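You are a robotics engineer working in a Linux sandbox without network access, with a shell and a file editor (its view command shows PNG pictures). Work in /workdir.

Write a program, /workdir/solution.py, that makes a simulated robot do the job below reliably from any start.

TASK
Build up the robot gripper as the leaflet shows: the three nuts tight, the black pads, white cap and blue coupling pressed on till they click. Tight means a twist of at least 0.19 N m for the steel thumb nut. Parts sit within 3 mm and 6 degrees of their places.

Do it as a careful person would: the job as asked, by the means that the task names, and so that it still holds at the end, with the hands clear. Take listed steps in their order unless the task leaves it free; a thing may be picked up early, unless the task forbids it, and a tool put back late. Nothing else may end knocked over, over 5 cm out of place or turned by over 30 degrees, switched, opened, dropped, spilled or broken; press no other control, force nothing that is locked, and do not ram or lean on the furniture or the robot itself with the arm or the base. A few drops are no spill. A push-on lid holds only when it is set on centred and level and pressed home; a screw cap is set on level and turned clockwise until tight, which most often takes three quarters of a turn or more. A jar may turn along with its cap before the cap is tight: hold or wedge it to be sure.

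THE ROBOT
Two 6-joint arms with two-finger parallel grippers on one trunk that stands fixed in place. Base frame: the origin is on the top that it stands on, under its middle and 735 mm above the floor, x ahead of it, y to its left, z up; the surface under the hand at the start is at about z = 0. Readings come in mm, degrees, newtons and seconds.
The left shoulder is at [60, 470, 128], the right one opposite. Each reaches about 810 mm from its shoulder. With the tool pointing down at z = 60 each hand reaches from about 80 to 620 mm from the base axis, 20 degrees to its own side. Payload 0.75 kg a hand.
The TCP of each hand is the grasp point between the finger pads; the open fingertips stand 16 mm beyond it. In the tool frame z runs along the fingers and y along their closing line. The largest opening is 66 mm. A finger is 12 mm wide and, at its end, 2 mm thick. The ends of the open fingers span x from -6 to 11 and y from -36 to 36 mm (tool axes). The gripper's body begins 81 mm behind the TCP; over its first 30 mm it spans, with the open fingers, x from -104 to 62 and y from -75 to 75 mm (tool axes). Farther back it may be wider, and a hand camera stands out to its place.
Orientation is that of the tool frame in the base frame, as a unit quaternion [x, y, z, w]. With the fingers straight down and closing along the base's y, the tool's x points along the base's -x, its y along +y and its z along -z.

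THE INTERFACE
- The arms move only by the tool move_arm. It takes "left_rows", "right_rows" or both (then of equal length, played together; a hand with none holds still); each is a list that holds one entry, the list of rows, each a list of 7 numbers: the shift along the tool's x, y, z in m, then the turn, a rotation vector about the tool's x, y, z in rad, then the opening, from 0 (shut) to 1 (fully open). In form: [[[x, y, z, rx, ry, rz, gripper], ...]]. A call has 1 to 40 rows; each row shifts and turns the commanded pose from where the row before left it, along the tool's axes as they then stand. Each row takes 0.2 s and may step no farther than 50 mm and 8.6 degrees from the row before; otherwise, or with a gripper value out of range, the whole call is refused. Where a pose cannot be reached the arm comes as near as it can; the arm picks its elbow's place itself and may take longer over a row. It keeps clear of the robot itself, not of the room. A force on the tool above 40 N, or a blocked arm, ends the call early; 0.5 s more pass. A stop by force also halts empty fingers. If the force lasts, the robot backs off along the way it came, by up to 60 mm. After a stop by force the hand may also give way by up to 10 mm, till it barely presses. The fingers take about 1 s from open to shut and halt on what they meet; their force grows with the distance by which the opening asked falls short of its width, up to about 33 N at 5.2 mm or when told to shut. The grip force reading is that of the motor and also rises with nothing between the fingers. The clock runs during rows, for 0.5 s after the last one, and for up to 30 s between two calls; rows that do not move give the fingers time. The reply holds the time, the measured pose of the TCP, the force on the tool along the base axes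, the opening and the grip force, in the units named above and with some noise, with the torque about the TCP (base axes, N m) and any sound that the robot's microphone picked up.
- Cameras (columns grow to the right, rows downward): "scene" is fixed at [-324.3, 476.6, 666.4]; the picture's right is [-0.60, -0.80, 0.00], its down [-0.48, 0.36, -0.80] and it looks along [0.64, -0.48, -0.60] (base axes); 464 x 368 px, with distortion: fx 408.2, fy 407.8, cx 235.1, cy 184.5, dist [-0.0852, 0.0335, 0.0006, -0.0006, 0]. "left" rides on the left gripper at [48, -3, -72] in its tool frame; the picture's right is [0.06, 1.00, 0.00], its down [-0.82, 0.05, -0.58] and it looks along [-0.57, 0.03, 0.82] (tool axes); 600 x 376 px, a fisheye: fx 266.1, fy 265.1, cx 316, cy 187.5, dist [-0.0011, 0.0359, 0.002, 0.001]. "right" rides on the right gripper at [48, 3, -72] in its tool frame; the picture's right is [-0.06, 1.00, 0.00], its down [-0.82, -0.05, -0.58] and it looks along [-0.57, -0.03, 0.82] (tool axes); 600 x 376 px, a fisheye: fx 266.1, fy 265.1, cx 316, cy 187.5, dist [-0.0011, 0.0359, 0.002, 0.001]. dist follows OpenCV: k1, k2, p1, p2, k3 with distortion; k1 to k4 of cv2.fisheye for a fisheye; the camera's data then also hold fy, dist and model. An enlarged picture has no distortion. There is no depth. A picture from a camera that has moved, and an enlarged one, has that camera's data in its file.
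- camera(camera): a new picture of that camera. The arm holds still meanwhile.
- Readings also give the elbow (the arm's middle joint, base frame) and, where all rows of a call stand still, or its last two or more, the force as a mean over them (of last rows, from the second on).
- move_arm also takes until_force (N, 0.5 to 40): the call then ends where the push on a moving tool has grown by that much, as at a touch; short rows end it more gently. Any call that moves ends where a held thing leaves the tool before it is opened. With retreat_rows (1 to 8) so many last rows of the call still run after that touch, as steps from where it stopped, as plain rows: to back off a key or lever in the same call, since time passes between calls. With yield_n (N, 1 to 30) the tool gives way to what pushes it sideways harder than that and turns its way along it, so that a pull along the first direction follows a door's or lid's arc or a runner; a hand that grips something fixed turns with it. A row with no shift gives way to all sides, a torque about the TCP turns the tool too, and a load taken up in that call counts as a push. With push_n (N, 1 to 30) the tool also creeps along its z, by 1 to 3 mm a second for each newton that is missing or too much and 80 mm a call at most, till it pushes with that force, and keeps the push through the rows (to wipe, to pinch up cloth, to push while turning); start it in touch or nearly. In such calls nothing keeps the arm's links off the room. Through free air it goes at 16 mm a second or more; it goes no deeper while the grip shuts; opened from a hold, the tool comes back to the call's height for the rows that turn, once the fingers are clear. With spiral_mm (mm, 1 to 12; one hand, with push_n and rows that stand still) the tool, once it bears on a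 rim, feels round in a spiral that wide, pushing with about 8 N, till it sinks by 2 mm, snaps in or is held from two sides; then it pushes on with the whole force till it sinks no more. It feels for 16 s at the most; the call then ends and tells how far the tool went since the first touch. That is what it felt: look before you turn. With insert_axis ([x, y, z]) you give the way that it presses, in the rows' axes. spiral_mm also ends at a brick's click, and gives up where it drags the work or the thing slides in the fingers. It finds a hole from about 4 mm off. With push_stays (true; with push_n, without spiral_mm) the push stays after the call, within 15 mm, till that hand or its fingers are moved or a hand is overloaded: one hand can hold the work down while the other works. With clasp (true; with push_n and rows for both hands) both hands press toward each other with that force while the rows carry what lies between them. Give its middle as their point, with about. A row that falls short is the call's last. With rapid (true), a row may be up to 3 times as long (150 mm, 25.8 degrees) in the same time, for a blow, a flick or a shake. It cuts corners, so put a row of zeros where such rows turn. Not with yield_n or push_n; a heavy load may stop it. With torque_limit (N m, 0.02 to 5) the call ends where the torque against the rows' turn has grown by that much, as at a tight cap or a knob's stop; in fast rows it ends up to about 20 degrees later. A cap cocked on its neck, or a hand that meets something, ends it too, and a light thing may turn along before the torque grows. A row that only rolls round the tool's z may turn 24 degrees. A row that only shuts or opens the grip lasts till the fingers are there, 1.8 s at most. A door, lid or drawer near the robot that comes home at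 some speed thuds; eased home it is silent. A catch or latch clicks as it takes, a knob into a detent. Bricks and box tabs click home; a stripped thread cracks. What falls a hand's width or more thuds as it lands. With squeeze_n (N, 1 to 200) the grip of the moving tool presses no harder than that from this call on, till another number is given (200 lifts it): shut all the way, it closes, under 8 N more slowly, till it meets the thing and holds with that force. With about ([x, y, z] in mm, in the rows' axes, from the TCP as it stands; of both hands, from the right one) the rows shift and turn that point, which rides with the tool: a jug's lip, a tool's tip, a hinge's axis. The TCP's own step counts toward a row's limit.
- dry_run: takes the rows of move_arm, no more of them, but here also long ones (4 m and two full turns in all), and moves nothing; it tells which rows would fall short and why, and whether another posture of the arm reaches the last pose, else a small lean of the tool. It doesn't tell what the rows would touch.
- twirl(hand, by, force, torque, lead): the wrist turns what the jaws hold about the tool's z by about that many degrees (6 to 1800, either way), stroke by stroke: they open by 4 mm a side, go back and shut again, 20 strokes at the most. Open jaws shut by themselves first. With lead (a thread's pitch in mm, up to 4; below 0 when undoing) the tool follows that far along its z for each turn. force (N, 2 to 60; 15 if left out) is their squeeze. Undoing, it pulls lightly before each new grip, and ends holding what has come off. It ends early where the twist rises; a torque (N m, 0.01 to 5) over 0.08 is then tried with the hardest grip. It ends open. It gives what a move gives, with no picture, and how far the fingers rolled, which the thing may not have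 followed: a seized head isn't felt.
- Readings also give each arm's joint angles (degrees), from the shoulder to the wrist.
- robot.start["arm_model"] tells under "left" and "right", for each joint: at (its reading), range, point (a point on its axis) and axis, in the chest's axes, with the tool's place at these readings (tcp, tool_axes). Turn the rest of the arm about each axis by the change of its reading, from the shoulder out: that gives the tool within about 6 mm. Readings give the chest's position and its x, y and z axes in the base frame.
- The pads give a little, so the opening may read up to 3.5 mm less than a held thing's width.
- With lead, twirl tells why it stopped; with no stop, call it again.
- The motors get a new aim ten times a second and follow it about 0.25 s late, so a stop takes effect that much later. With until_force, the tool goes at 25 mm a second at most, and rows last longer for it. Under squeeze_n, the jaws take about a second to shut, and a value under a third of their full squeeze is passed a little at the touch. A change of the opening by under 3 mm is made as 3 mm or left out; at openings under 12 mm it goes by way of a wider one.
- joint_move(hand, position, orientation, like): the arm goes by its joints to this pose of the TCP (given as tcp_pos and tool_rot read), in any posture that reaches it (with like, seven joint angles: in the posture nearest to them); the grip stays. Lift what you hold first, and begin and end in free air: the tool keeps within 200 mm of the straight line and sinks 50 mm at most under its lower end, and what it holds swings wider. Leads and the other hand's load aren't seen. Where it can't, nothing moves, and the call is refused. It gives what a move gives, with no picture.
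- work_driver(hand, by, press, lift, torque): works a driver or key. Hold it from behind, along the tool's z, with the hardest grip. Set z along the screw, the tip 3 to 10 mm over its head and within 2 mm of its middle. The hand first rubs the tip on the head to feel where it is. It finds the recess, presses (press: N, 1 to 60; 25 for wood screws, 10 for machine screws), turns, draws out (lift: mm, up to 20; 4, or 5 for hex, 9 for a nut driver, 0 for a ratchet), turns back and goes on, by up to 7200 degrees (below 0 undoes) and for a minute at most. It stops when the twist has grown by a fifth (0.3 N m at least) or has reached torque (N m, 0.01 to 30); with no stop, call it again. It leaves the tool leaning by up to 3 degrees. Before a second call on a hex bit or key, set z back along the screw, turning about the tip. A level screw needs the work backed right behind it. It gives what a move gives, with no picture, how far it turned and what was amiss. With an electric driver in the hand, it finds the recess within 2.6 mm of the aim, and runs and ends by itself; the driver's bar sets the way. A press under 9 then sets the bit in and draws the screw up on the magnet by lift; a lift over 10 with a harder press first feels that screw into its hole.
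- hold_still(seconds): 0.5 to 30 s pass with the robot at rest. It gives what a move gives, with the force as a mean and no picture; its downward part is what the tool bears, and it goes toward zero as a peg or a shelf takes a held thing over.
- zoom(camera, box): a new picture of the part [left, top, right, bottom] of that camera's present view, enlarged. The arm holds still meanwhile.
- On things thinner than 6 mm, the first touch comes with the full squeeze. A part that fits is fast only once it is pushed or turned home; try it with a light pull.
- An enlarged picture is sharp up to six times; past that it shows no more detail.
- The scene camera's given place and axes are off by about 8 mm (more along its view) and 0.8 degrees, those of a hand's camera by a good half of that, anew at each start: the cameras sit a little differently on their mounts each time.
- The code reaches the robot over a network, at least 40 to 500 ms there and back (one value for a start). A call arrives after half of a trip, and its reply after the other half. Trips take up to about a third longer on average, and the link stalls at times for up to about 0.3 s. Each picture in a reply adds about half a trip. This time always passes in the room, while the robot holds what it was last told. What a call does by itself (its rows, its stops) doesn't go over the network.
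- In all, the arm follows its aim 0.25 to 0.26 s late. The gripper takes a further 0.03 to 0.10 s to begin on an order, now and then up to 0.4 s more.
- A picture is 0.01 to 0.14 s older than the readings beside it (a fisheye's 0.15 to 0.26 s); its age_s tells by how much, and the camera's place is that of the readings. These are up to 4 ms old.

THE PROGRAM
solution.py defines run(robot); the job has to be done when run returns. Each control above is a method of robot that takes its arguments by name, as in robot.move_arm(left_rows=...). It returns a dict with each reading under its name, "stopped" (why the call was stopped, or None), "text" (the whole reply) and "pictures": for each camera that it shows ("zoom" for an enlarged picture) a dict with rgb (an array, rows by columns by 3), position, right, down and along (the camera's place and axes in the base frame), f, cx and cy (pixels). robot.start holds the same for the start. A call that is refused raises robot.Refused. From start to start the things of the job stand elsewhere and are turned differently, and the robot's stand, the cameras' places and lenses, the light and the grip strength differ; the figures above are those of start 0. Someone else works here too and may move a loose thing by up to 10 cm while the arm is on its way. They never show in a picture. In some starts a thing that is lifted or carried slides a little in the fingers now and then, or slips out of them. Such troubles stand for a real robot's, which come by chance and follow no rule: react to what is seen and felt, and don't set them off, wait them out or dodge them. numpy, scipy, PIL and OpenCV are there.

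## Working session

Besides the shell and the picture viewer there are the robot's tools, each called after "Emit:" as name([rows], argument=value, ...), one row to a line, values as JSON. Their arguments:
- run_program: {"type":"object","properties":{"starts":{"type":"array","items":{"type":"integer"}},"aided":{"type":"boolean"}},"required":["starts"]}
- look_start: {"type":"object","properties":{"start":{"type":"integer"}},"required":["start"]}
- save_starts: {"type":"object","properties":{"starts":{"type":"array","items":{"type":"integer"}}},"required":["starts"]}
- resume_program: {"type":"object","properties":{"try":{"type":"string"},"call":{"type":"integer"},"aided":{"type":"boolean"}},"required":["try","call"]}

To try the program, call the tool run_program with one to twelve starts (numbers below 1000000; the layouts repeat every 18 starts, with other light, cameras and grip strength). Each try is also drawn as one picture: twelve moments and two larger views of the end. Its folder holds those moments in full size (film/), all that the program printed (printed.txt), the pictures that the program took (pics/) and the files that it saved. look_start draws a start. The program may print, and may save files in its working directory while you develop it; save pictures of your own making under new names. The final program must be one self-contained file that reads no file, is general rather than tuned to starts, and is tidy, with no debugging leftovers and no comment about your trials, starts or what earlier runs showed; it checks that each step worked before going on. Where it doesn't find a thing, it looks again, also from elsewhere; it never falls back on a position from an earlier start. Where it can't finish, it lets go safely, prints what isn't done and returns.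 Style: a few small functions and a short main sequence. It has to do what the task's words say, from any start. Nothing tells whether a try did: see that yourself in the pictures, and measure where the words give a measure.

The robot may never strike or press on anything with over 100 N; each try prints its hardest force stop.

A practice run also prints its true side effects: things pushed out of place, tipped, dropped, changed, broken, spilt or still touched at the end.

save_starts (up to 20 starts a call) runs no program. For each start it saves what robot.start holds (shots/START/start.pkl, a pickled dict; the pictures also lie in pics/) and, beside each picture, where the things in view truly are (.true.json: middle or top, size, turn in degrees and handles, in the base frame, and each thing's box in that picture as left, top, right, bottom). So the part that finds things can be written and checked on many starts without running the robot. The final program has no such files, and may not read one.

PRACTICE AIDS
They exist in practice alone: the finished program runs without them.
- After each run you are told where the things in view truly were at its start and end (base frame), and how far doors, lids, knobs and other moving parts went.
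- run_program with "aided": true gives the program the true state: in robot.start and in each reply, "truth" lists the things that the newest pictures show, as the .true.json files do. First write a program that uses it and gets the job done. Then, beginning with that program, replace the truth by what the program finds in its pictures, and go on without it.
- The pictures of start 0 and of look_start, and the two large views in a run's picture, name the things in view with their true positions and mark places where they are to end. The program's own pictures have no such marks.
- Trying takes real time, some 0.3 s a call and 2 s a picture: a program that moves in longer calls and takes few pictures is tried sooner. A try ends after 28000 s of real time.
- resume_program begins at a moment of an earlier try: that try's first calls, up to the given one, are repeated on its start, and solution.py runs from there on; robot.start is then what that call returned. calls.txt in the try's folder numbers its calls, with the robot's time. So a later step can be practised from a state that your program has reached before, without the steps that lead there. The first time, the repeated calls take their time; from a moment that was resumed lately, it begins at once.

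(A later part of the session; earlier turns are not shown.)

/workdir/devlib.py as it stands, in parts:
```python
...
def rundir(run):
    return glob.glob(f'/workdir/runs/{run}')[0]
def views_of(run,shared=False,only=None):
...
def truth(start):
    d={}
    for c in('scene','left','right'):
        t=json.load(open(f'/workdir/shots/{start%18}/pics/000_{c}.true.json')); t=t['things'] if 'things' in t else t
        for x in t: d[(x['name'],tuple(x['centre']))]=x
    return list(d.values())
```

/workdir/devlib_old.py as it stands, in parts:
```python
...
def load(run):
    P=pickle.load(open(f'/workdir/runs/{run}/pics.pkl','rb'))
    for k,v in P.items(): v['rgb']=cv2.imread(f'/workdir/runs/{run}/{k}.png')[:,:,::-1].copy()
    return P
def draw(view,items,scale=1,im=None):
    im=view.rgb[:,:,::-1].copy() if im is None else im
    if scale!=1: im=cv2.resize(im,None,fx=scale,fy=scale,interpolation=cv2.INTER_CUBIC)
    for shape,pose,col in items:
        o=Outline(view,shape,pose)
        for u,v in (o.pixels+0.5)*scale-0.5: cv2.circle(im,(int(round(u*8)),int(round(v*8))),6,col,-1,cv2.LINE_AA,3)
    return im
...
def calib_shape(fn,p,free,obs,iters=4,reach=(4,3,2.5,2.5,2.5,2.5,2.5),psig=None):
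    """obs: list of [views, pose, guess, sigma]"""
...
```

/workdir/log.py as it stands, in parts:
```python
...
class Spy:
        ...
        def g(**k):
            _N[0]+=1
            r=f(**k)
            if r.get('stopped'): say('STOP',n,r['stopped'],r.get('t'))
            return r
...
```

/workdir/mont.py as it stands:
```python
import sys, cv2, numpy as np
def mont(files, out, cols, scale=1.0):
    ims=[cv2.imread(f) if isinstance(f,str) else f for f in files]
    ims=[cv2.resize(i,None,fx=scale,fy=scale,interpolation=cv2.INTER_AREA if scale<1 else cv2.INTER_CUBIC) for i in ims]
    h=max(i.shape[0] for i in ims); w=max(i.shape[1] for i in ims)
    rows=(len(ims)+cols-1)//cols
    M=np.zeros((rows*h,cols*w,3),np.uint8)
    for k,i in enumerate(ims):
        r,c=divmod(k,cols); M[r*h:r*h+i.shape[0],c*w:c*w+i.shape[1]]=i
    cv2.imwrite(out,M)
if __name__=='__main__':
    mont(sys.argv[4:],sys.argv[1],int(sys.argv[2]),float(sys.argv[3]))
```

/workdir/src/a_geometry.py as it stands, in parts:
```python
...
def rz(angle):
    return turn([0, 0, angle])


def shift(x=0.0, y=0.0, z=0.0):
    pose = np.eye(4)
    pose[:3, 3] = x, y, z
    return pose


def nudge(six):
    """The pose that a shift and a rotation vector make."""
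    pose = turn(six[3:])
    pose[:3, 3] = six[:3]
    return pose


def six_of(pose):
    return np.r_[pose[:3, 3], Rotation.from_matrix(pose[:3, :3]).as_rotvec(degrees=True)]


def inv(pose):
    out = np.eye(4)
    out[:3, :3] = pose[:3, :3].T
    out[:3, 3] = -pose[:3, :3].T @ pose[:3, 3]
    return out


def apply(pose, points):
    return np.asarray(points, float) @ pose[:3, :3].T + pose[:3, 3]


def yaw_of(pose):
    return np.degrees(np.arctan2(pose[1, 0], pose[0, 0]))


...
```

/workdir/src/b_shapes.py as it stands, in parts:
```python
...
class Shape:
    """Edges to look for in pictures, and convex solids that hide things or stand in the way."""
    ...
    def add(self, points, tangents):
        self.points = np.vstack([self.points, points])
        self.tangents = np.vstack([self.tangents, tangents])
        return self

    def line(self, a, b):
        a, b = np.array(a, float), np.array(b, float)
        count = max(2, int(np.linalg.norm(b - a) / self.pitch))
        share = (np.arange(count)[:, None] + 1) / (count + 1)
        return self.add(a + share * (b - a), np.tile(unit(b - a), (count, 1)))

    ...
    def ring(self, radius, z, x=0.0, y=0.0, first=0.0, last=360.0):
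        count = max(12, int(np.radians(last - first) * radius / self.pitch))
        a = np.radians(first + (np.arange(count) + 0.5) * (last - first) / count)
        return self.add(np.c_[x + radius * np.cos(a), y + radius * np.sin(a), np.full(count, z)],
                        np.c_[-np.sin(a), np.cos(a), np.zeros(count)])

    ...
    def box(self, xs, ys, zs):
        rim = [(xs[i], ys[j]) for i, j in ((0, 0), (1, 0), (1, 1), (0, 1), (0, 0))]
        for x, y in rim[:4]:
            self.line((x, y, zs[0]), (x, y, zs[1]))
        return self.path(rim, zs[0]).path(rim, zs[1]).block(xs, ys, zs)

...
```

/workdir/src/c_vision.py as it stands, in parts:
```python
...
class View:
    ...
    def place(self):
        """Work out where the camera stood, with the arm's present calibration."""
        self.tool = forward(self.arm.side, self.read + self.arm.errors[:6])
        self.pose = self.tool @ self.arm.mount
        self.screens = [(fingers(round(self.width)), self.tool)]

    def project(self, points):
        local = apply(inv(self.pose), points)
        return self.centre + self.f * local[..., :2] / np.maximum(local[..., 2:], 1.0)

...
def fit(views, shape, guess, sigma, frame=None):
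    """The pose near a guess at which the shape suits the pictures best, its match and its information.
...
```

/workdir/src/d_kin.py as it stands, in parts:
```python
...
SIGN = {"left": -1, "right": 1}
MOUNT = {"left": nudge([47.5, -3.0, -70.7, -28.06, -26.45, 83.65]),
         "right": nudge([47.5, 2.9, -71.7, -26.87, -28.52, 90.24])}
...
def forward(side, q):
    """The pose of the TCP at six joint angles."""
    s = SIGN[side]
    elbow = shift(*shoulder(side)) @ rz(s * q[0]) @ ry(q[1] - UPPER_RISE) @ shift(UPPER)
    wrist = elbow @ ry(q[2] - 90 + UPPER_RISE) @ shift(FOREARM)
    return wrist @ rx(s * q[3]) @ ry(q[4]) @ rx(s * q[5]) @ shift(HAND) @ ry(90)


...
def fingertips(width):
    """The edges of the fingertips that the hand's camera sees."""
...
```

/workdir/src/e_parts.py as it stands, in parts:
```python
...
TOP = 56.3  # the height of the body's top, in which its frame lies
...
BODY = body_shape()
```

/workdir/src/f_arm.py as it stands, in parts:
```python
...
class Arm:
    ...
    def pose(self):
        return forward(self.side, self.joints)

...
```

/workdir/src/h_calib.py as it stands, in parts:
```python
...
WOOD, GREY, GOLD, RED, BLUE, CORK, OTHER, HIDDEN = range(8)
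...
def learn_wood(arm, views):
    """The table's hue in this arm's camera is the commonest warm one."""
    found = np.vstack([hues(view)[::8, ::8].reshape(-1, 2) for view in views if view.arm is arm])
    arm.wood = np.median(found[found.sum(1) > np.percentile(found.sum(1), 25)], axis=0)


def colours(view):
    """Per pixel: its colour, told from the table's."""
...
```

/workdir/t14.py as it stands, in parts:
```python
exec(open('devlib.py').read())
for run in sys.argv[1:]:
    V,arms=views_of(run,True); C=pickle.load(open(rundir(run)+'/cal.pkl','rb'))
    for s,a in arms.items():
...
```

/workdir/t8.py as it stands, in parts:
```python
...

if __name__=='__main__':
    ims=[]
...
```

Emit:
run_program(starts=[2,4,7,8,11,13,16])

```text
start 2: the program ran to its end; ended at 144 s after 67 calls; force stops 0; side effects: none; picture: runs/013_start2/film.png
truly, at the start (base frame, mm): base jaw middle [117.0, -180.0, 24.0], turned 150.0 degrees; brass dowel middle [175.0, -256.0, 11.0], turned 19.0 degrees; gripper finger middle [399.0, 49.0, 8.0], turned -106.0 degrees; base jaw middle [155.0, -19.0, 24.0], turned -124.0 degrees; brass dowel middle [323.0, -151.0, 11.0], turned 109.0 degrees; gripper finger middle [171.0, -109.0, 8.0], turned 179.0 degrees; base jaw middle [165.0, 225.0, 24.0], turned 161.0 degrees; brass dowel middle [404.0, -359.0, 11.0], turned 76.0 degrees; gripper finger middle [480.0, 293.0, 8.0], turned -109.0 degrees; ejector spring middle [373.0, -25.0, 13.0], turned -98.0 degrees; ejector star middle [364.0, 242.0, 4.0], turned 131.0 degrees; steel thumb nut middle [369.0, -303.0, 8.0], turned -85.0 degrees; grip pad middle [324.0, 99.0, 8.0], turned -146.0 degrees; steel thumb nut middle [438.0, -268.0, 8.0], turned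 176.0 degrees; grip pad middle [381.0, -238.0, 8.0], turned 89.0 degrees; steel thumb nut middle [328.0, -384.0, 8.0], turned 148.0 degrees
truly, at the end (base frame, mm): base jaw middle [117.0, -180.0, 24.0], turned 150.0 degrees; brass dowel middle [175.0, -256.0, 11.0], turned 19.0 degrees; gripper finger middle [399.0, 49.0, 8.0], turned -106.0 degrees; base jaw middle [155.0, -19.0, 24.0], turned -124.0 degrees; brass dowel middle [323.0, -151.0, 11.0], turned 109.0 degrees; gripper finger middle [171.0, -109.0, 8.0], turned 179.0 degrees; base jaw middle [165.0, 225.0, 24.0], turned 161.0 degrees; brass dowel middle [404.0, -359.0, 11.0], turned 76.0 degrees; gripper finger middle [480.0, 293.0, 8.0], turned -109.0 degrees; ejector spring middle [373.0, -25.0, 13.0], turned -98.0 degrees; ejector star middle [364.0, 242.0, 4.0], turned 131.0 degrees; steel thumb nut middle [369.0, -303.0, 8.0], turned -85.0 degrees; grip pad middle [324.0, 99.0, 8.0], turned -146.0 degrees; steel thumb nut middle [438.0, -268.0, 8.0], turned 176.0 degrees; grip pad middle [381.0, -238.0, 8.0], turned 89.0 degrees; steel thumb nut middle [328.0, -384.0, 8.0], turned 148.0 degrees

start 4: the program ran to its end; ended at 150 s after 69 calls; force stops 0; side effects: none; picture: runs/013_start4/film.png
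truly, at the start (base frame, mm): base jaw middle [382.0, -40.0, 24.0], turned 63.0 degrees; brass dowel middle [399.0, -261.0, 11.0], turned -153.0 degrees; gripper finger middle [380.0, -132.0, 8.0], turned 21.0 degrees; base jaw middle [159.0, 97.0, 24.0], turned -41.0 degrees; brass dowel middle [284.0, -359.0, 11.0], turned 117.0 degrees; gripper finger middle [273.0, 240.0, 8.0], turned -91.0 degrees; base jaw middle [339.0, 228.0, 24.0], turned -23.0 degrees; brass dowel middle [189.0, -325.0, 11.0], turned 39.0 degrees; gripper finger middle [427.0, 147.0, 8.0], turned 100.0 degrees; ejector spring middle [348.0, -197.0, 13.0], turned 88.0 degrees; ejector star middle [318.0, 138.0, 4.0], turned -12.0 degrees; steel thumb nut middle [446.0, -151.0, 8.0], turned 96.0 degrees; grip pad middle [443.0, -63.0, 8.0], turned -27.0 degrees; steel thumb nut middle [259.0, -115.0, 8.0], turned -28.0 degrees; grip pad middle [439.0, 8.0, 8.0], turned 155.0 degrees; steel thumb nut middle [154.0, -253.0, 8.0], turned 0.0 degrees
truly, at the end (base frame, mm): base jaw middle [382.0, -40.0, 24.0], turned 63.0 degrees; gripper finger middle [380.0, -132.0, 8.0], turned 21.0 degrees; base jaw middle [159.0, 97.0, 24.0], turned -41.0 degrees; brass dowel middle [284.0, -359.0, 11.0], turned 117.0 degrees; gripper finger middle [273.0, 240.0, 8.0], turned -91.0 degrees; base jaw middle [339.0, 228.0, 24.0], turned -23.0 degrees; brass dowel middle [189.0, -325.0, 11.0], turned 39.0 degrees; gripper finger middle [427.0, 147.0, 8.0], turned 100.0 degrees; ejector spring middle [348.0, -197.0, 13.0], turned 88.0 degrees; ejector star middle [318.0, 138.0, 4.0], turned -12.0 degrees; steel thumb nut middle [446.0, -151.0, 8.0], turned 96.0 degrees; grip pad middle [443.0, -63.0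, 8.0], turned -27.0 degrees; steel thumb nut middle [259.0, -115.0, 8.0], turned -28.0 degrees; grip pad middle [439.0, 8.0, 8.0], turned 155.0 degrees; steel thumb nut middle [154.0, -253.0, 8.0], turned 0.0 degrees; grip pad middle [374.0, -337.0, 8.0], turned -151.0 degrees

start 7: the program ran to its end; ended at 157 s after 69 calls; force stops 0; side effects: none; picture: runs/013_start7/film.png
truly, at the start (base frame, mm): base jaw middle [220.0, 282.0, 24.0], turned -111.0 degrees; brass dowel middle [470.0, -246.0, 11.0], turned -72.0 degrees; gripper finger middle [410.0, 84.0, 8.0], turned 16.0 degrees; base jaw middle [434.0, -30.0, 24.0], turned -9.0 degrees; brass dowel middle [372.0, 36.0, 11.0], turned -176.0 degrees; gripper finger middle [116.0, 85.0, 8.0], turned 170.0 degrees; base jaw middle [147.0, -13.0, 24.0], turned 114.0 degrees; brass dowel middle [508.0, -277.0, 11.0], turned 112.0 degrees; gripper finger middle [69.0, 165.0, 8.0], turned -178.0 degrees; ejector spring middle [385.0, -174.0, 13.0], turned 60.0 degrees; ejector star middle [243.0, 180.0, 4.0], turned 159.0 degrees; steel thumb nut middle [395.0, -299.0, 8.0], turned 106.0 degrees; grip pad middle [453.0, -291.0, 8.0], turned 135.0 degrees; steel thumb nut middle [233.0, -379.0, 8.0], turned -65.0 degrees; grip pad middle [449.0, -134.0, 8.0], turned 91.0 degrees; steel thumb nut middle [140.0, -86.0, 8.0], turned -43.0 degrees
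truly, at the end (base frame, mm): base jaw middle [220.0, 282.0, 24.0], turned -111.0 degrees; gripper finger middle [410.0, 84.0, 8.0], turned 16.0 degrees; base jaw middle [434.0, -30.0, 24.0], turned -9.0 degrees; brass dowel middle [372.0, 36.0, 11.0], turned -176.0 degrees; gripper finger middle [116.0, 85.0, 8.0], turned 170.0 degrees; base jaw middle [147.0, -13.0, 24.0], turned 114.0 degrees; brass dowel middle [508.0, -277.0, 11.0], turned 112.0 degrees; gripper finger middle [69.0, 165.0, 8.0], turned -178.0 degrees; ejector spring middle [385.0, -174.0, 13.0], turned 60.0 degrees; ejector star middle [243.0, 180.0, 4.0], turned 159.0 degrees; steel thumb nut middle [395.0, -299.0, 8.0], turned 106.0 degrees; grip pad middle [453.0, -291.0, 8.0], turned 135.0 degrees; steel thumb nut middle [233.0, -379.0, 8.0], turned -65.0 degrees; steel thumb nut middle [140.0, -86.0, 8.0], turned -43.0 degrees; grip pad middle [346.0, -108.0, 8.0], turned -177.0 degrees; rod cap middle [258.0, -132.0, 7.0], turned 128.0 degrees

start 8: the program ran to its end; ended at 141 s after 65 calls; force stops 0; side effects: none; picture: runs/013_start8/film.png
truly, at the start (base frame, mm): base jaw middle [347.0, -129.0, 24.0], turned -129.0 degrees; brass dowel middle [184.0, -21.0, 11.0], turned 36.0 degrees; gripper finger middle [307.0, 315.0, 8.0], turned -138.0 degrees; base jaw middle [125.0, -1.0, 24.0], turned -144.0 degrees; brass dowel middle [142.0, -314.0, 11.0], turned -178.0 degrees; gripper finger middle [417.0, 295.0, 8.0], turned 46.0 degrees; base jaw middle [337.0, 105.0, 24.0], turned -69.0 degrees; brass dowel middle [347.0, -182.0, 11.0], turned -29.0 degrees; gripper finger middle [188.0, 180.0, 8.0], turned 64.0 degrees; ejector spring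 middle [126.0, -109.0, 13.0], turned -45.0 degrees; ejector star middle [424.0, 192.0, 4.0], turned -57.0 degrees; steel thumb nut middle [412.0, -225.0, 8.0], turned -42.0 degrees; grip pad middle [277.0, 77.0, 8.0], turned 34.0 degrees; steel thumb nut middle [307.0, -440.0, 8.0], turned 71.0 degrees; grip pad middle [344.0, -301.0, 8.0], turned -171.0 degrees; steel thumb nut middle [417.0, -22.0, 8.0], turned -156.0 degrees
truly, at the end (base frame, mm): base jaw middle [347.0, -129.0, 24.0], turned -129.0 degrees; brass dowel middle [184.0, -21.0, 11.0], turned 36.0 degrees; gripper finger middle [307.0, 315.0, 8.0], turned -138.0 degrees; base jaw middle [125.0, -1.0, 24.0], turned -144.0 degrees; brass dowel middle [142.0, -314.0, 11.0], turned -178.0 degrees; gripper finger middle [417.0, 295.0, 8.0], turned 46.0 degrees; base jaw middle [337.0, 105.0, 24.0], turned -69.0 degrees; brass dowel middle [347.0, -182.0, 11.0], turned -29.0 degrees; gripper finger middle [188.0, 180.0, 8.0], turned 64.0 degrees; ejector spring middle [126.0, -109.0, 13.0], turned -45.0 degrees; ejector star middle [424.0, 192.0, 4.0], turned -57.0 degrees; steel thumb nut middle [412.0, -225.0, 8.0], turned -42.0 degrees; grip pad middle [277.0, 77.0, 8.0], turned 34.0 degrees; steel thumb nut middle [307.0, -440.0, 8.0], turned 71.0 degrees; grip pad middle [344.0, -301.0, 8.0], turned -171.0 degrees; steel thumb nut middle [417.0, -22.0, 8.0], turned -156.0 degrees

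start 11: the program ran to its end; ended at 159 s after 69 calls; force stops 0; side effects: none; picture: runs/013_start11/film.png
truly, at the start (base frame, mm): base jaw middle [279.0, 130.0, 24.0], turned -126.0 degrees; brass dowel middle [274.0, 68.0, 11.0], turned -60.0 degrees; gripper finger middle [438.0, 189.0, 8.0], turned -168.0 degrees; base jaw middle [119.0, 216.0, 24.0], turned 81.0 degrees; brass dowel middle [79.0, -66.0, 11.0], turned 117.0 degrees; gripper finger middle [337.0, 176.0, 8.0], turned 91.0 degrees; base jaw middle [154.0, 109.0, 24.0], turned 129.0 degrees; brass dowel middle [172.0, 47.0, 5.0], turned -4.0 degrees; gripper finger middle [200.0, 311.0, 8.0], turned 158.0 degrees; ejector spring middle [466.0, -211.0, 13.0], turned 62.0 degrees; ejector star middle [152.0, 27.0, 4.0], turned 88.0 degrees; steel thumb nut middle [456.0, -413.0, 8.0], turned 1.0 degrees; grip pad middle [268.0, -127.0, 8.0], turned 134.0 degrees; steel thumb nut middle [193.0, -110.0, 8.0], turned -104.0 degrees; grip pad middle [421.0, -13.0, 8.0], turned -90.0 degrees; steel thumb nut middle [352.0, -99.0, 8.0], turned -62.0 degrees
truly, at the end (base frame, mm): base jaw middle [279.0, 130.0, 24.0], turned -126.0 degrees; brass dowel middle [274.0, 68.0, 11.0], turned -60.0 degrees; gripper finger middle [438.0, 189.0, 8.0], turned -168.0 degrees; base jaw middle [119.0, 216.0, 24.0], turned 81.0 degrees; brass dowel middle [79.0, -66.0, 11.0], turned 117.0 degrees; gripper finger middle [337.0, 176.0, 8.0], turned 91.0 degrees; base jaw middle [154.0, 109.0, 24.0], turned 129.0 degrees; brass dowel middle [172.0, 47.0, 5.0], turned -4.0 degrees; gripper finger middle [200.0, 311.0, 8.0], turned 158.0 degrees; ejector spring middle [466.0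, -211.0, 13.0], turned 62.0 degrees; ejector star middle [152.0, 27.0, 4.0], turned 88.0 degrees; steel thumb nut middle [456.0, -413.0, 8.0], turned 1.0 degrees; grip pad middle [268.0, -127.0, 8.0], turned 134.0 degrees; steel thumb nut middle [193.0, -110.0, 8.0], turned -104.0 degrees; grip pad middle [421.0, -13.0, 8.0], turned -90.0 degrees; steel thumb nut middle [352.0, -99.0, 8.0], turned -62.0 degrees

start 13: the program ran to its end; ended at 148 s after 67 calls; force stops 0; side effects: none; picture: runs/013_start13/film.png
truly, at the start (base frame, mm): base jaw middle [56.0, 77.0, 24.0], turned 175.0 degrees; brass dowel middle [425.0, -283.0, 11.0], turned 95.0 degrees; gripper finger middle [188.0, 312.0, 8.0], turned -166.0 degrees; base jaw middle [313.0, 141.0, 24.0], turned 158.0 degrees; brass dowel middle [178.0, 64.0, 11.0], turned -31.0 degrees; gripper finger middle [297.0, 73.0, 8.0], turned 19.0 degrees; base jaw middle [438.0, 128.0, 24.0], turned -94.0 degrees; brass dowel middle [149.0, -279.0, 11.0], turned 10.0 degrees; gripper finger middle [407.0, 19.0, 8.0], turned -160.0 degrees; ejector spring middle [325.0, -423.0, 13.0], turned -91.0 degrees; ejector star middle [458.0, 268.0, 4.0], turned 50.0 degrees; steel thumb nut middle [547.0, -309.0, 8.0], turned 80.0 degrees; grip pad middle [445.0, -214.0, 8.0], turned -31.0 degrees; steel thumb nut middle [311.0, -127.0, 8.0], turned -111.0 degrees; grip pad middle [376.0, -400.0, 8.0], turned -106.0 degrees; steel thumb nut middle [406.0, -47.0, 8.0], turned -106.0 degrees
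truly, at the end (base frame, mm): base jaw middle [56.0, 77.0, 24.0], turned 175.0 degrees; brass dowel middle [425.0, -283.0, 11.0], turned 95.0 degrees; gripper finger middle [188.0, 312.0, 8.0], turned -166.0 degrees; base jaw middle [313.0, 141.0, 24.0], turned 158.0 degrees; brass dowel middle [178.0, 64.0, 11.0], turned -31.0 degrees; gripper finger middle [297.0, 73.0, 8.0], turned 19.0 degrees; base jaw middle [438.0, 128.0, 24.0], turned -94.0 degrees; brass dowel middle [149.0, -279.0, 11.0], turned 10.0 degrees; gripper finger middle [407.0, 19.0, 8.0], turned -160.0 degrees; ejector spring middle [325.0, -423.0, 13.0], turned -91.0 degrees; ejector star middle [458.0, 268.0, 4.0], turned 50.0 degrees; steel thumb nut middle [547.0, -309.0, 8.0], turned 80.0 degrees; grip pad middle [445.0, -214.0, 8.0], turned -31.0 degrees; steel thumb nut middle [311.0, -127.0, 8.0], turned -111.0 degrees; grip pad middle [376.0, -400.0, 8.0], turned -106.0 degrees; steel thumb nut middle [406.0, -47.0, 8.0], turned -106.0 degrees

start 16: the program ran to its end; ended at 153 s after 65 calls; force stops 0; side effects: none; picture: runs/013_start16/film.png
truly, at the start (base frame, mm): base jaw middle [294.0, 226.0, 24.0], turned -156.0 degrees; brass dowel middle [153.0, -49.0, 11.0], turned 53.0 degrees; gripper finger middle [273.0, -121.0, 8.0], turned -28.0 degrees; base jaw middle [409.0, 229.0, 24.0], turned 118.0 degrees; brass dowel middle [440.0, -182.0, 11.0], turned -153.0 degrees; gripper finger middle [366.0, -144.0, 8.0], turned 116.0 degrees; base jaw middle [413.0, 104.0, 24.0], turned 150.0 degrees; brass dowel middle [186.0, -66.0, 11.0], turned 71.0 degrees; gripper finger middle [208.0, 80.0, 8.0], turned 132.0 degrees; ejector spring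 middle [98.0, -168.0, 13.0], turned -49.0 degrees; ejector star middle [70.0, 296.0, 4.0], turned -83.0 degrees; steel thumb nut middle [452.0, -251.0, 8.0], turned 116.0 degrees; grip pad middle [404.0, -63.0, 8.0], turned -56.0 degrees; steel thumb nut middle [88.0, -254.0, 8.0], turned -128.0 degrees; grip pad middle [136.0, 4.0, 8.0], turned -103.0 degrees; steel thumb nut middle [336.0, -344.0, 8.0], turned 32.0 degrees
truly, at the end (base frame, mm): base jaw middle [294.0, 226.0, 24.0], turned -156.0 degrees; brass dowel middle [153.0, -49.0, 11.0], turned 53.0 degrees; gripper finger middle [273.0, -121.0, 8.0], turned -28.0 degrees; base jaw middle [409.0, 229.0, 24.0], turned 118.0 degrees; brass dowel middle [440.0, -182.0, 11.0], turned -153.0 degrees; gripper finger middle [366.0, -144.0, 8.0], turned 116.0 degrees; base jaw middle [413.0, 104.0, 24.0], turned 150.0 degrees; brass dowel middle [186.0, -66.0, 11.0], turned 71.0 degrees; gripper finger middle [208.0, 80.0, 8.0], turned 132.0 degrees; ejector spring middle [98.0, -168.0, 13.0], turned -49.0 degrees; ejector star middle [70.0, 296.0, 4.0], turned -83.0 degrees; steel thumb nut middle [452.0, -251.0, 8.0], turned 116.0 degrees; grip pad middle [404.0, -63.0, 8.0], turned -56.0 degrees; steel thumb nut middle [88.0, -254.0, 8.0], turned -128.0 degrees; grip pad middle [136.0, 4.0, 8.0], turned -103.0 degrees; steel thumb nut middle [336.0, -344.0, 8.0], turned 32.0 degrees
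```

```bash
cd /workdir; for d in runs/013_*; do grep -E "errors left|calibrated|STOP" $d/log.txt | tr '\n' ' '; echo; done; cat > t15.py <<'E'
exec(open('devlib.py').read())
def setup(run):
    V,arms=views_of(run,True); C=pickle.load(open(rundir(run)+'/cal.pkl','rb'))
    for s,a in arms.items(): a.errors=C['errors'][s]; learn_wood(a,V[:C['nsurvey']])
    for v in V: v.place()
    return V,arms,C
def mosaic(V,z=2,cell=1.0):
    X,Y=np.meshgrid(np.arange(660,-60,-cell),np.arange(560,-560,-cell),indexing='ij'); P=np.dstack([X,Y,0*X+z])
    best=np.full(X.shape,1e9); im=np.zeros(X.shape+(3,),np.uint8)
    for v in V:
        px=v.project(P).astype(np.float32); ok=cv2.remap((colours(v)!=HIDDEN).astype(np.uint8),px,None,0)>0
        d=np.where(ok,np.hypot(X-v.pose[0,3],Y-v.pose[1,3]),2e9); m=d<best; best[m]=d[m]; im[m]=cv2.remap(v.rgb[:,:,::-1].copy(),px,None,1)[m]
    return im
if __name__=='__main__':
    ims=[]
    for run in sys.argv[1:]:
        V,arms,C=setup(run); im=mosaic(V[:C['nsurvey']]); cv2.putText(im,run,(5,25),0,1,(255,255,255),2); ims.append(im)
    mont(ims,'v/a.png',2,0.68)
E
python3 t15.py 013_start{2,4,8,11,13,16}
```

```text
[69] errors left [ 1.85  1.48 -1.49 -6.84  4.41  5.7   2.99 -6.31 -3.89  0.42 -0.15 -0.23] [275.98 -16.44  56.07   0.     0.     0.4 ] [69] calibrated True 
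[67] errors left [-0.72  0.19  0.06  0.66  0.83 -1.1   1.73 -2.84  0.02 -0.19 -0.3   0.18] [285.3  -18.47  56.35   0.     0.     0.31] [67] calibrated True 
[65] errors left [ 0.46  0.31 -0.33 -1.58 -0.1   5.38 -0.24 -0.93  3.95  0.21  0.25 -0.1 ] [287.68 -19.06  56.25   0.     0.     0.44] [65] calibrated True 
[67] errors left [ 0.71  0.4  -0.18 -1.89  1.04  3.43 -2.4   2.53 -4.83  0.05  0.18 -0.22] [279.81 -19.47  56.12   0.     0.     0.46] [67] calibrated True 
[69] errors left [-0.77  0.04 -0.59  1.86  1.84 -1.74  4.48 -3.71 -1.51 -0.33 -0.31 -0.17] [282.56 -20.92  56.45   0.     0.    -0.22] [69] calibrated True 
[69] errors left [ 0.04  0.06  0.08 -0.16  0.55 -3.24  2.18  2.27  4.15  0.06 -0.37 -0.17] [283.08 -20.04  56.54   0.     0.    -0.29] [69] calibrated True 
[65] errors left [ 0.59 -0.01 -0.02  0.21 -0.47 -0.07 -4.   -0.74 14.23 -0.09 -0.04 -0.03] [280.83 -22.31  56.5    0.     0.    -0.32] [65] calibrated True 
```

View /workdir/v/a.png

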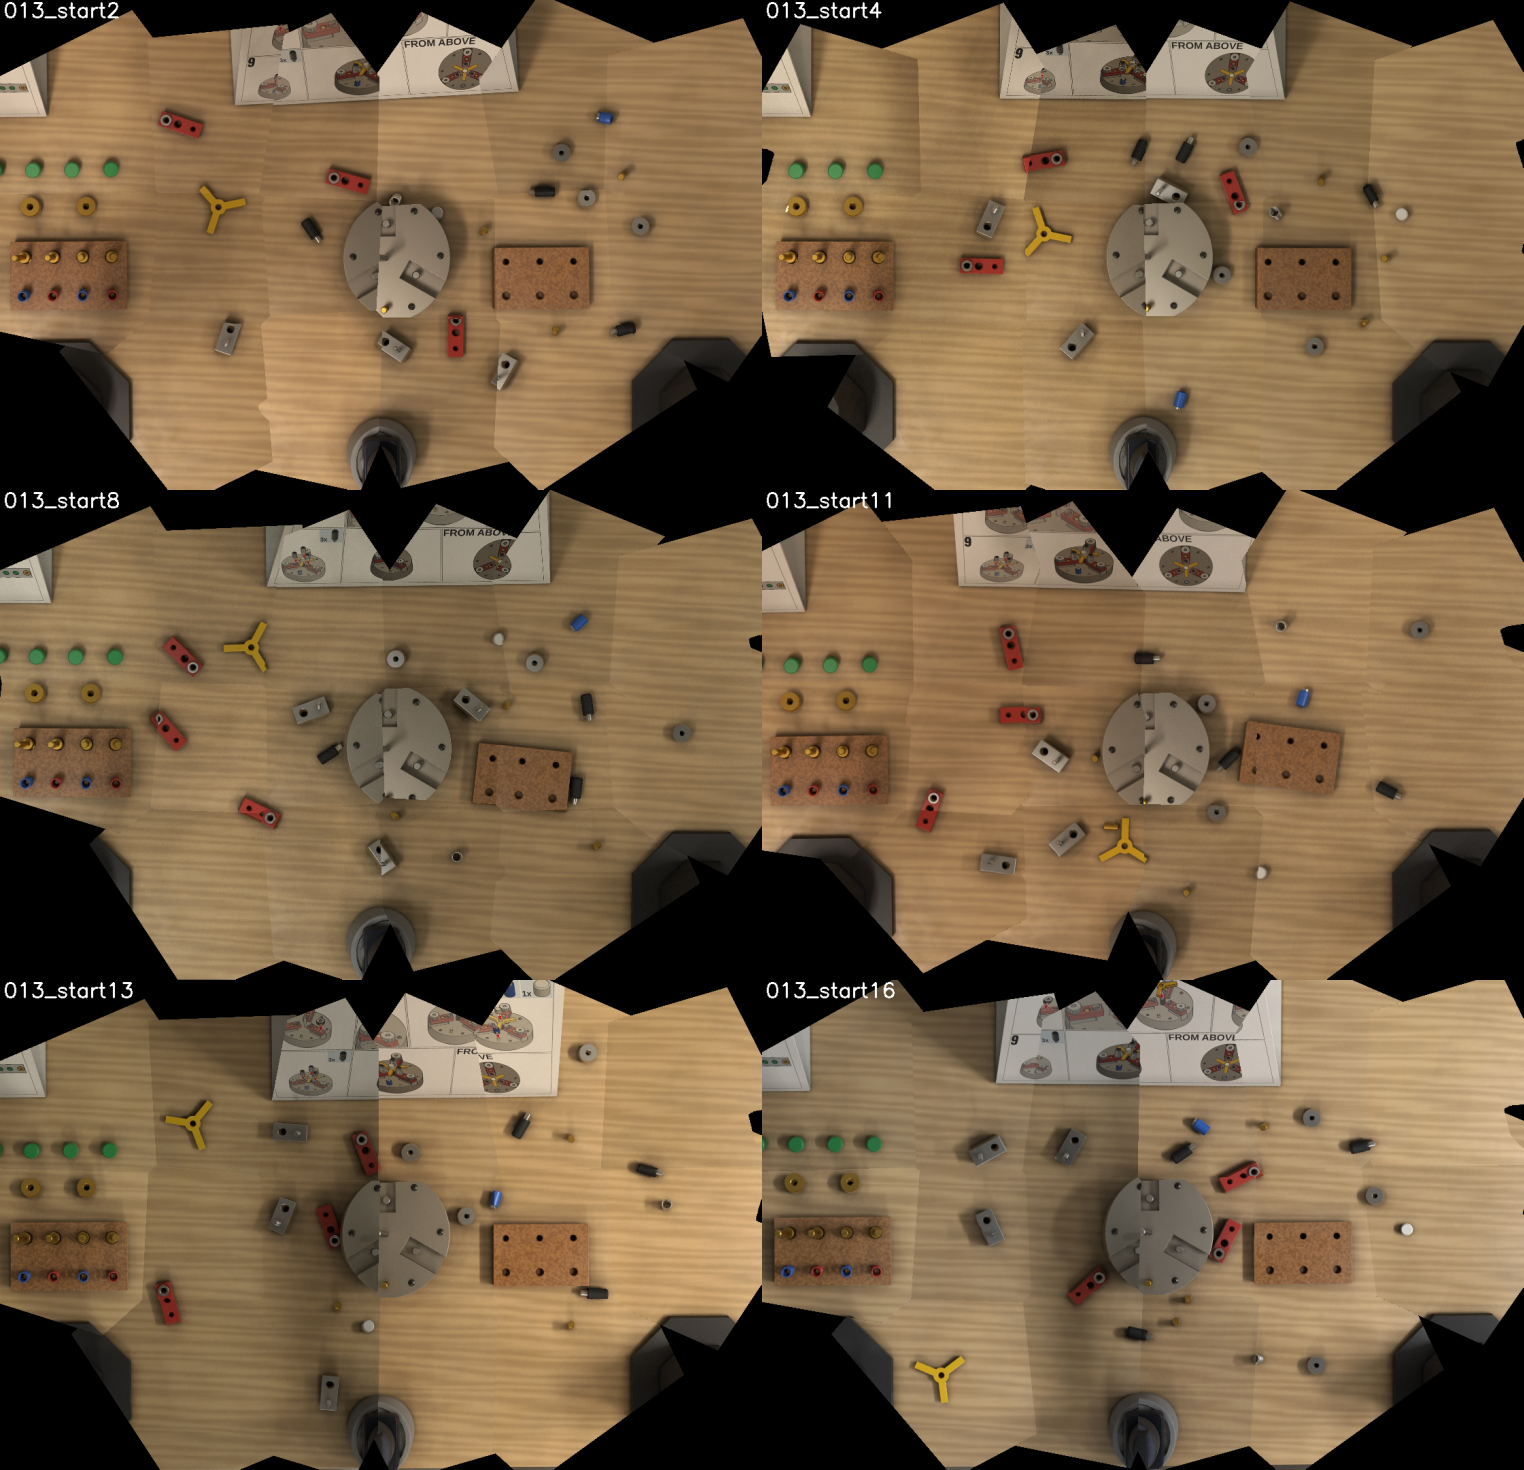

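```bash
cd /workdir && grep calib runs/013_start11/log.txt | cut -c1-80 | tail -9; cat > t16.py <<'E'
exec(open('t15.py').read().split("if __name__")[0])
S={}
for s in range(18):
    for x in truth(s): S.setdefault(x['name'],set()).add((tuple(x['size']),x['tilt']))
print(S)
def cork(p):
    s=Shape(2.0).box((-p['a']/2,p['a']/2),(-p['b']/2,p['b']/2),(0,p['h']))
    for y in (-1,0,1): s.ring(p['d1']/2,p['h'],-p['x'],y*p['y']).ring(p['d2']/2,p['h'],p['x'],y*p['y'])
    return s
p=dict(a=92,b=140,h=16,d1=12,d2=10,x=24,y=49); obs=[]
for run in ['012_start0','013_start2','013_start4','013_start13']:
    V,arms,C=setup(run)
    for v in V:
        px=v.project([250,-235,10])
        if v.arm.side=='right' and (px>60).all() and (px<540).all():
            T,m,_=fit([v],cork(p),shift(252,-237,0),[8,8,1,.2,.2,4]); print(run,v.n,six_of(T),m)
            if m>0.35: obs.append([[v],T,shift(*T[:2,3])@rz(yaw_of(T)),[9,9,1,.2,.2,5]])
p=calib_shape(cork,p,list(p),obs,iters=6,reach=(6,5,4,3,3,3))
ims=[draw(o[0][0],[(cork(p),o[1],(0,255,0))]) for o in obs[:3]]
V,arms,C=setup('013_start4')
def leaf(l):
    s=Shape(3); a=np.radians(l)
    for y in (209,-209): s.line((0,y,0),(250*np.sin(a),y,250*np.cos(a)))
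    return s.line((0,209,0),(0,-209,0))
for v in V[:16]:
    if v.pose[0,3]>350 and 120<abs(v.pose[1,3])<330 or v.pose[0,3]>350 and abs(v.pose[1,3])<120:
        print([round(fit([v],leaf(l),shift(517,1,0),[3,4,1,.1,.1,.3])[1],2) for l in range(10,45,4)])
        ims.append(draw(v,[(leaf(l),shift(517,1,0),c) for l,c in((10,(0,0,255)),(20,(0,255,0)),(30,(255,0,0)))]))
mont(ims[:6],'v/a.png',3,0.7)
E
python3 t16.py
```

```text
[54] calib right -70 25 [-0.3   0.1   0.24  0.15  0.01 -0.06] 0.9
[57] calib left 70 25 [ -0.29 -14.63  16.41  -9.5    2.86  -2.77] 0.9
[59] calib left 140 0 [-2.25  7.04  1.89 -0.21  0.22  0.66] 0.86
[61] calib left 50 -35 [-1.54  8.27 -3.52 -0.36 -1.15 -0.06] 0.84
[63] calib left -50 -35 [-1.15  1.77  0.2   0.31  0.37 -0.11] 0.86
[65] calib left -140 -30 [ 0.1   0.26 -0.54  0.01 -0.19 -0.08] 0.89
[67] calib left -140 10 [-0.03 -1.17  0.98 -0.23 -0.74  0.21] 0.84
[69] calib left -70 25 [ 1.81 -2.4   1.26 -0.29 -0.97 -0.34] 0.85
[69] calibrated True
{'base jaw': {((48.0, 24.0, 48.0), 0)}, 'brass dowel': {((10.0, 10.0, 21.0), 90), ((10.0, 10.0, 21.0), 0)}, 'gripper finger': {((62.0, 22.0, 15.0), 0)}, 'ejector spring': {((15.0, 15.0, 26.0), 0)}, 'ejector star': {((74.0, 64.0, 8.0), 0)}, 'steel thumb nut': {((26.0, 26.0, 15.0), 0)}, 'grip pad': {((17.0, 17.0, 39.0), 90)}}
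012_start0 26 [ 255.69 -231.76    0.36    0.02    0.      0.05] 0.6795289516448975
012_start0 50 [ 252.06 -232.41   -0.2    -0.      0.     -0.17] 0.851496160030365
013_start2 26 [ 253.99 -233.89   -0.91    0.     -0.01    0.54] 0.6466102004051208
013_start2 28 [ 253.53 -234.53   -0.29   -0.     -0.05    0.41] 0.7824390530586243
013_start2 50 [ 248.5  -232.74   -0.28   -0.01    0.01    0.23] 0.8116004467010498
013_start4 26 [ 253.22 -234.41   -0.37    0.     -0.01   -0.2 ] 0.660224437713623
013_start4 28 [ 252.17 -234.39   -0.43   -0.     -0.05   -0.28] 0.7748509645462036
013_start4 50 [ 248.59 -235.06   -0.57    0.08    0.01   -0.51] 0.8318169116973877
013_start13 26 [ 258.9  -233.76   -0.88   -0.01   -0.01    0.34] 0.6764814257621765
013_start13 28 [ 258.97 -234.46   -0.1    -0.     -0.05    0.33] 0.7935090065002441
013_start13 50 [ 255.   -233.03   -0.47    0.04    0.01    0.13] 0.8331724405288696
rms 0.446080715120004 {'a': 91.39, 'b': 139.55, 'h': 15.04, 'd1': 11.13, 'd2': 7.91, 'x': 25.89, 'y': 47.86}
[0.69, 0.73, 0.8, 0.92, 0.96, 0.96, 0.93, 0.86, 0.79]
[0.97, 0.97, 0.95, 0.97, 0.97, 0.97, 0.95, 0.95, 0.95]
[0.56, 0.56, 0.73, 0.82, 0.94, 0.98, 0.98, 0.97, 0.93]
[0.95, 0.95, 0.95, 0.95, 0.95, 0.95, 0.93, 0.93, 0.93]
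```

View /workdir/v/a.png

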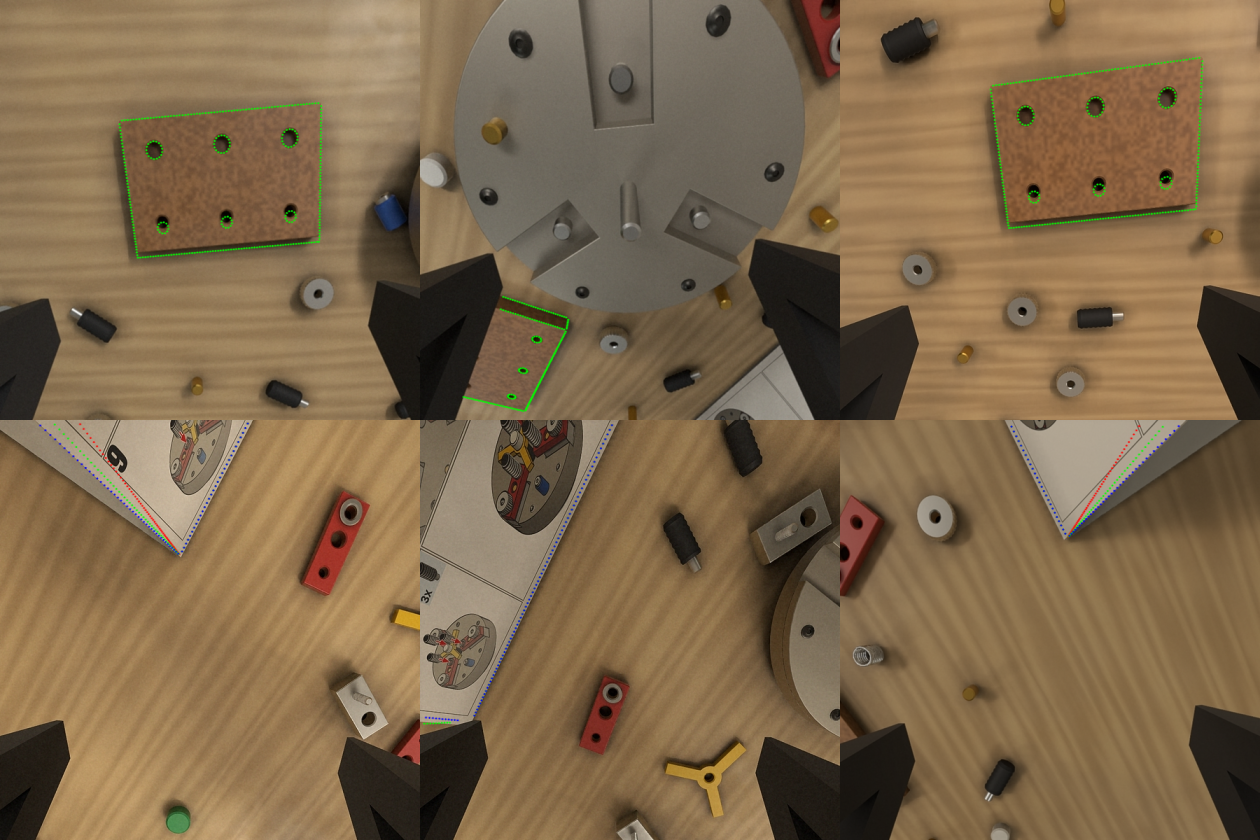

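```bash
cd /workdir && cat > t17.py <<'E'
exec(open('t15.py').read().split("if __name__")[0])
out={}
for run in ['012_start0','012_start5']+[f'013_start{s}' for s in (2,4,7,8,11,13,16)]:
    V,arms,C=setup(run); L=[]
    for v in V[C['nsurvey']:]:
        T,m,_=fit([v],BODY,C['body'],[2,2,2,.7,.7,.7]); v.screens=[]; F,m2,_=fit([v],fingertips(66),v.tool,[1,1,1.5,.05,.05,.5])
        L.append(dict(side=v.arm.side,q=v.read,obs=inv(v.pose)@T,m=m,tip=inv(v.pose)@F,m2=m2,res=six_of(inv(C['body'])@T)))
    out[run]=(C,L); R=np.array([l['res'] for l in L]); print(run,R.std(0),np.abs(R).max(0),min(l['m'] for l in L))
    if run.endswith('11'):
        for l in L: print(l['side'],l['q'],l['res'])
pickle.dump(out,open('cal4.pkl','wb'))
E
python3 t17.py
```

```text
012_start0 [0.24 0.28 0.46 0.16 0.14 0.11] [0.47 0.76 0.87 0.35 0.44 0.25] 0.8365017771720886
012_start5 [0.16 0.17 0.22 0.13 0.18 0.08] [0.36 0.37 0.59 0.23 0.49 0.12] 0.8230633735656738
013_start2 [0.26 0.2  0.23 0.14 0.18 0.12] [0.52 0.42 0.52 0.29 0.33 0.38] 0.8364267945289612
013_start4 [0.32 0.4  0.45 0.21 0.19 0.18] [0.72 1.27 0.87 0.55 0.5  0.72] 0.709722101688385
013_start7 [0.19 0.1  0.18 0.1  0.08 0.04] [0.4  0.19 0.38 0.19 0.17 0.06] 0.8295189738273621
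013_start8 [0.2  0.31 0.31 0.09 0.14 0.13] [0.49 1.03 0.79 0.17 0.33 0.34] 0.8370355367660522
013_start11 [0.35 0.44 0.34 0.14 0.28 0.17] [0.88 1.17 0.75 0.27 0.69 0.55] 0.8143260478973389
right [ 56.05  30.99  50.97  13.48 101.6   78.1 ] [-0.18 -0.25 -0.16  0.01  0.08 -0.08]
right [63.48 32.49 51.68  0.3  97.39 14.15] [ 0.04 -0.06 -0.05  0.05 -0.17 -0.01]
right [ 78.27  37.53  54.43 -25.09  96.47 -70.49] [ 0.13 -0.39 -0.08  0.05 -0.29  0.1 ]
right [  71.15   22.63   74.77  -11.87   76.03 -115.42] [ 0.18  0.03  0.18 -0.04  0.08  0.01]
right [  58.37   46.16   27.57    9.55  112.68 -126.94] [-0.13 -0.31 -0.23 -0.16  0.06  0.22]
right [ 57.62  27.47  66.24  10.91  82.43 -71.77] [-0.01  0.25 -0.1   0.26  0.37 -0.01]
right [67.68 17.62 75.99 -6.38 77.88 40.61] [-0.01  0.07  0.19  0.27 -0.02  0.09]
right [ 66.68  33.52  55.39  -4.46  95.21 128.3 ] [-0.13 -0.24 -0.28  0.01 -0.05 -0.07]
right [ 57.52  20.77  67.31  11.16  85.59 119.49] [ 0.06  0.27  0.05 -0.    0.24 -0.1 ]
right [47.68 36.47 52.8  26.37 99.73 72.07] [-0.17 -0.1  -0.06  0.19  0.06 -0.04]
left [ 51.61  52.32  29.95  26.04 107.01  76.75] [ 0.86  0.37 -0.45 -0.08  0.36 -0.55]
left [ 56.41  26.81  68.06  18.95  74.84 110.28] [-0.01  0.24  0.44 -0.2   0.1   0.03]
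left [66.65 31.12 58.52  0.5  78.87 32.82] [-0.29 -0.08 -0.51 -0.25 -0.16  0.11]
left [ 60.05  26.21  61.97  14.21  79.35 -45.22] [-0.3   0.25  0.51 -0.06  0.43 -0.08]
left [  62.31   41.99   39.2    12.43   98.72 -132.  ] [-0.14  1.01 -0.75  0.12  0.07 -0.17]
left [  70.91   27.33   57.11   -3.09   85.56 -124.7 ] [-0.46 -0.31  0.43 -0.   -0.37  0.29]
left [ 79.62  51.03  26.19 -20.34 106.68 -83.49] [ 0.88 -1.17  0.28 -0.12 -0.69 -0.09]
013_start13 [0.34 0.21 0.49 0.14 0.08 0.08] [0.87 0.54 1.7  0.39 0.14 0.17] 0.8242045044898987
013_start16 [0.19 0.15 0.22 0.07 0.1  0.03] [0.32 0.28 0.53 0.17 0.27 0.06] 0.8083745241165161
```

```bash
cd /workdir && cat > t18.py <<'E'
exec(open('devlib.py').read())
D=pickle.load(open('cal4.pkl','rb'))
def lever(side,q):
    out=[]
    for j in range(6):
        d=np.zeros(6); d[j]=0.01
        a,b=forward(side,q+d),forward(side,q-d)
        f=lambda T,z,x=0:apply(T,[x,0,z])[2]
        out.append(-(f(a,-200)-f(b,-200))/np.radians(0.02)/500 if j<3 else -(f(a,-100)-f(a,-200)-f(b,-100)+f(b,-200))/np.radians(0.02)/100 if j<5 else 0)
    return np.array(out)
REF=np.array([60,30,55,0,90,0]); SZ=np.array([1.2,.6,.6,3,2.5,3,4,4,8,.6,.6,.6])
for run,(C,L) in D.items():
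    for l in L: l['g']=lever(l['side'],l['q'])
    line=run
    for name,sl,gr in (('const',1e-4,0),('grav',1e-4,1),('slope',1,1)):
        def mis(x,raw=False):
            B=inv(shift(*x[:3])@rz(x[3])); E=dict(zip(SIGN,x[4:].reshape(2,18))); g=[];t=[]
            for l in L:
                e=E[l['side']]; M=MOUNT[l['side']]@nudge(e[6:12])
                g.append(six_of(B@forward(l['side'],l['q']+e[:6]+e[12:]*np.sin(np.radians(l['q']-REF))+gr*l['g']*[0,0,.3,.3,.25,0])@M@l['obs']))
                if l['m2']>.75: t.append(six_of(M@l['tip'])*[1.5,1.5,1.5,0,0,1])
            if raw: return np.array(g)
            return np.r_[(np.array(g)*[3,3,3,7,7,7]).ravel(),np.ravel(t),(x[2]-TOP)/.5,x[4:]/np.tile(np.r_[SZ,sl*np.array([1,1,1,2,2,2])],2)]
        x=np.r_[C['body'][:3,3],0,C['errors']['left'],np.zeros(6),C['errors']['right'],np.zeros(6)]
        x=least_squares(mis,x,max_nfev=6,x_scale='jac').x; R=mis(x,True)
        line+=f'  {name} {np.sqrt((R[:,:3]**2).mean()):.2f} {np.sqrt((R[:,3:]**2).mean()):.2f}'
    print(line)
    for e in x[4:].reshape(2,18): print('     ',e[:6],e[12:])
E
python3 t18.py
```

```text
012_start0  const 0.35 0.16  grav 0.36 0.15  slope 0.32 0.14
      [ 0.18 -0.15 -0.23 -0.69  0.3   1.19] [-0.46  0.56  0.55 -0.21  0.72 -0.02]
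      [-0.93 -0.39 -0.05  2.79  0.09  0.89] [-0.07 -0.5  -0.67 -0.07 -0.53 -0.08]
012_start5  const 0.21 0.13  grav 0.24 0.11  slope 0.20 0.09
      [-1.6  -0.55 -0.11  3.9   1.33 -1.44] [-0.61  0.38  0.34 -0.25  0.52 -0.05]
      [ 0.32  0.    0.08 -1.11 -0.01  0.47] [-0.14  0.06 -0.03 -0.14  0.16 -0.05]
013_start2  const 0.22 0.14  grav 0.23 0.13  slope 0.17 0.12
      [ 0.76  0.57 -0.54 -1.92  1.04  3.57] [-0.22 -0.44 -0.33  0.14 -0.19  0.04]
      [ 1.46  0.11 -0.02 -2.98 -0.04  2.53] [-0.14 -0.22 -0.12 -0.15 -0.06 -0.07]
013_start4  const 0.37 0.18  grav 0.37 0.17  slope 0.33 0.14
      [-0.67 -0.21 -0.35  1.95  1.46 -1.67] [-0.28  0.63  0.84 -0.17  1.05  0.21]
      [-0.27 -0.22  0.11 -0.25  1.51 -2.22] [-0.08 -0.15 -0.27 -0.14  0.02 -0.08]
013_start7  const 0.14 0.07  grav 0.19 0.07  slope 0.12 0.06
      [ 0.13  0.02 -0.02 -0.16  0.45 -3.1 ] [-0.19 -0.21 -0.2   0.18  0.01 -0.02]
      [-0.45 -0.07  0.09  1.1   0.88 -1.67] [-0.01 -0.14 -0.18  0.06 -0.01 -0.06]
013_start8  const 0.27 0.12  grav 0.28 0.11  slope 0.22 0.10
      [ 0.62  0.02 -0.21  0.27 -0.52 -0.09] [-0.39 -0.12 -0.05 -0.01  0.14 -0.02]
      [ 0.61  0.16 -0.3  -2.65  1.89  2.02] [-0.18 -0.5  -0.43 -0.15 -0.19 -0.09]
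013_start11  const 0.36 0.20  grav 0.38 0.18  slope 0.29 0.15
      [ 1.82  1.49 -1.57 -6.67  4.28  5.5 ] [-1.06 -0.45 -0.16 -0.93  0.27  0.2 ]
      [ 1.07  0.3  -0.3  -0.77  0.16  0.24] [-0.29 -0.21 -0.01 -0.06 -0.15 -0.02]
013_start13  const 0.34 0.10  grav 0.34 0.10  slope 0.27 0.09
      [-0.61  0.18 -0.05  0.66  0.75 -1.05] [ 0.12 -0.42 -0.11  0.2   0.27 -0.07]
      [ 0.56 -0.11  0.16 -0.11 -1.41  0.95] [-0.07 -0.14 -0.18 -0.04  0.02  0.01]
013_start16  const 0.19 0.08  grav 0.24 0.07  slope 0.16 0.07
      [ 0.43  0.39 -0.58 -1.58 -0.15  5.41] [-0.26 -0.16 -0.08  0.22  0.1   0.01]
      [ 1.07  0.15  0.2  -1.7  -2.8   1.12] [-0.17 -0.01  0.07  0.06  0.08 -0.02]
```

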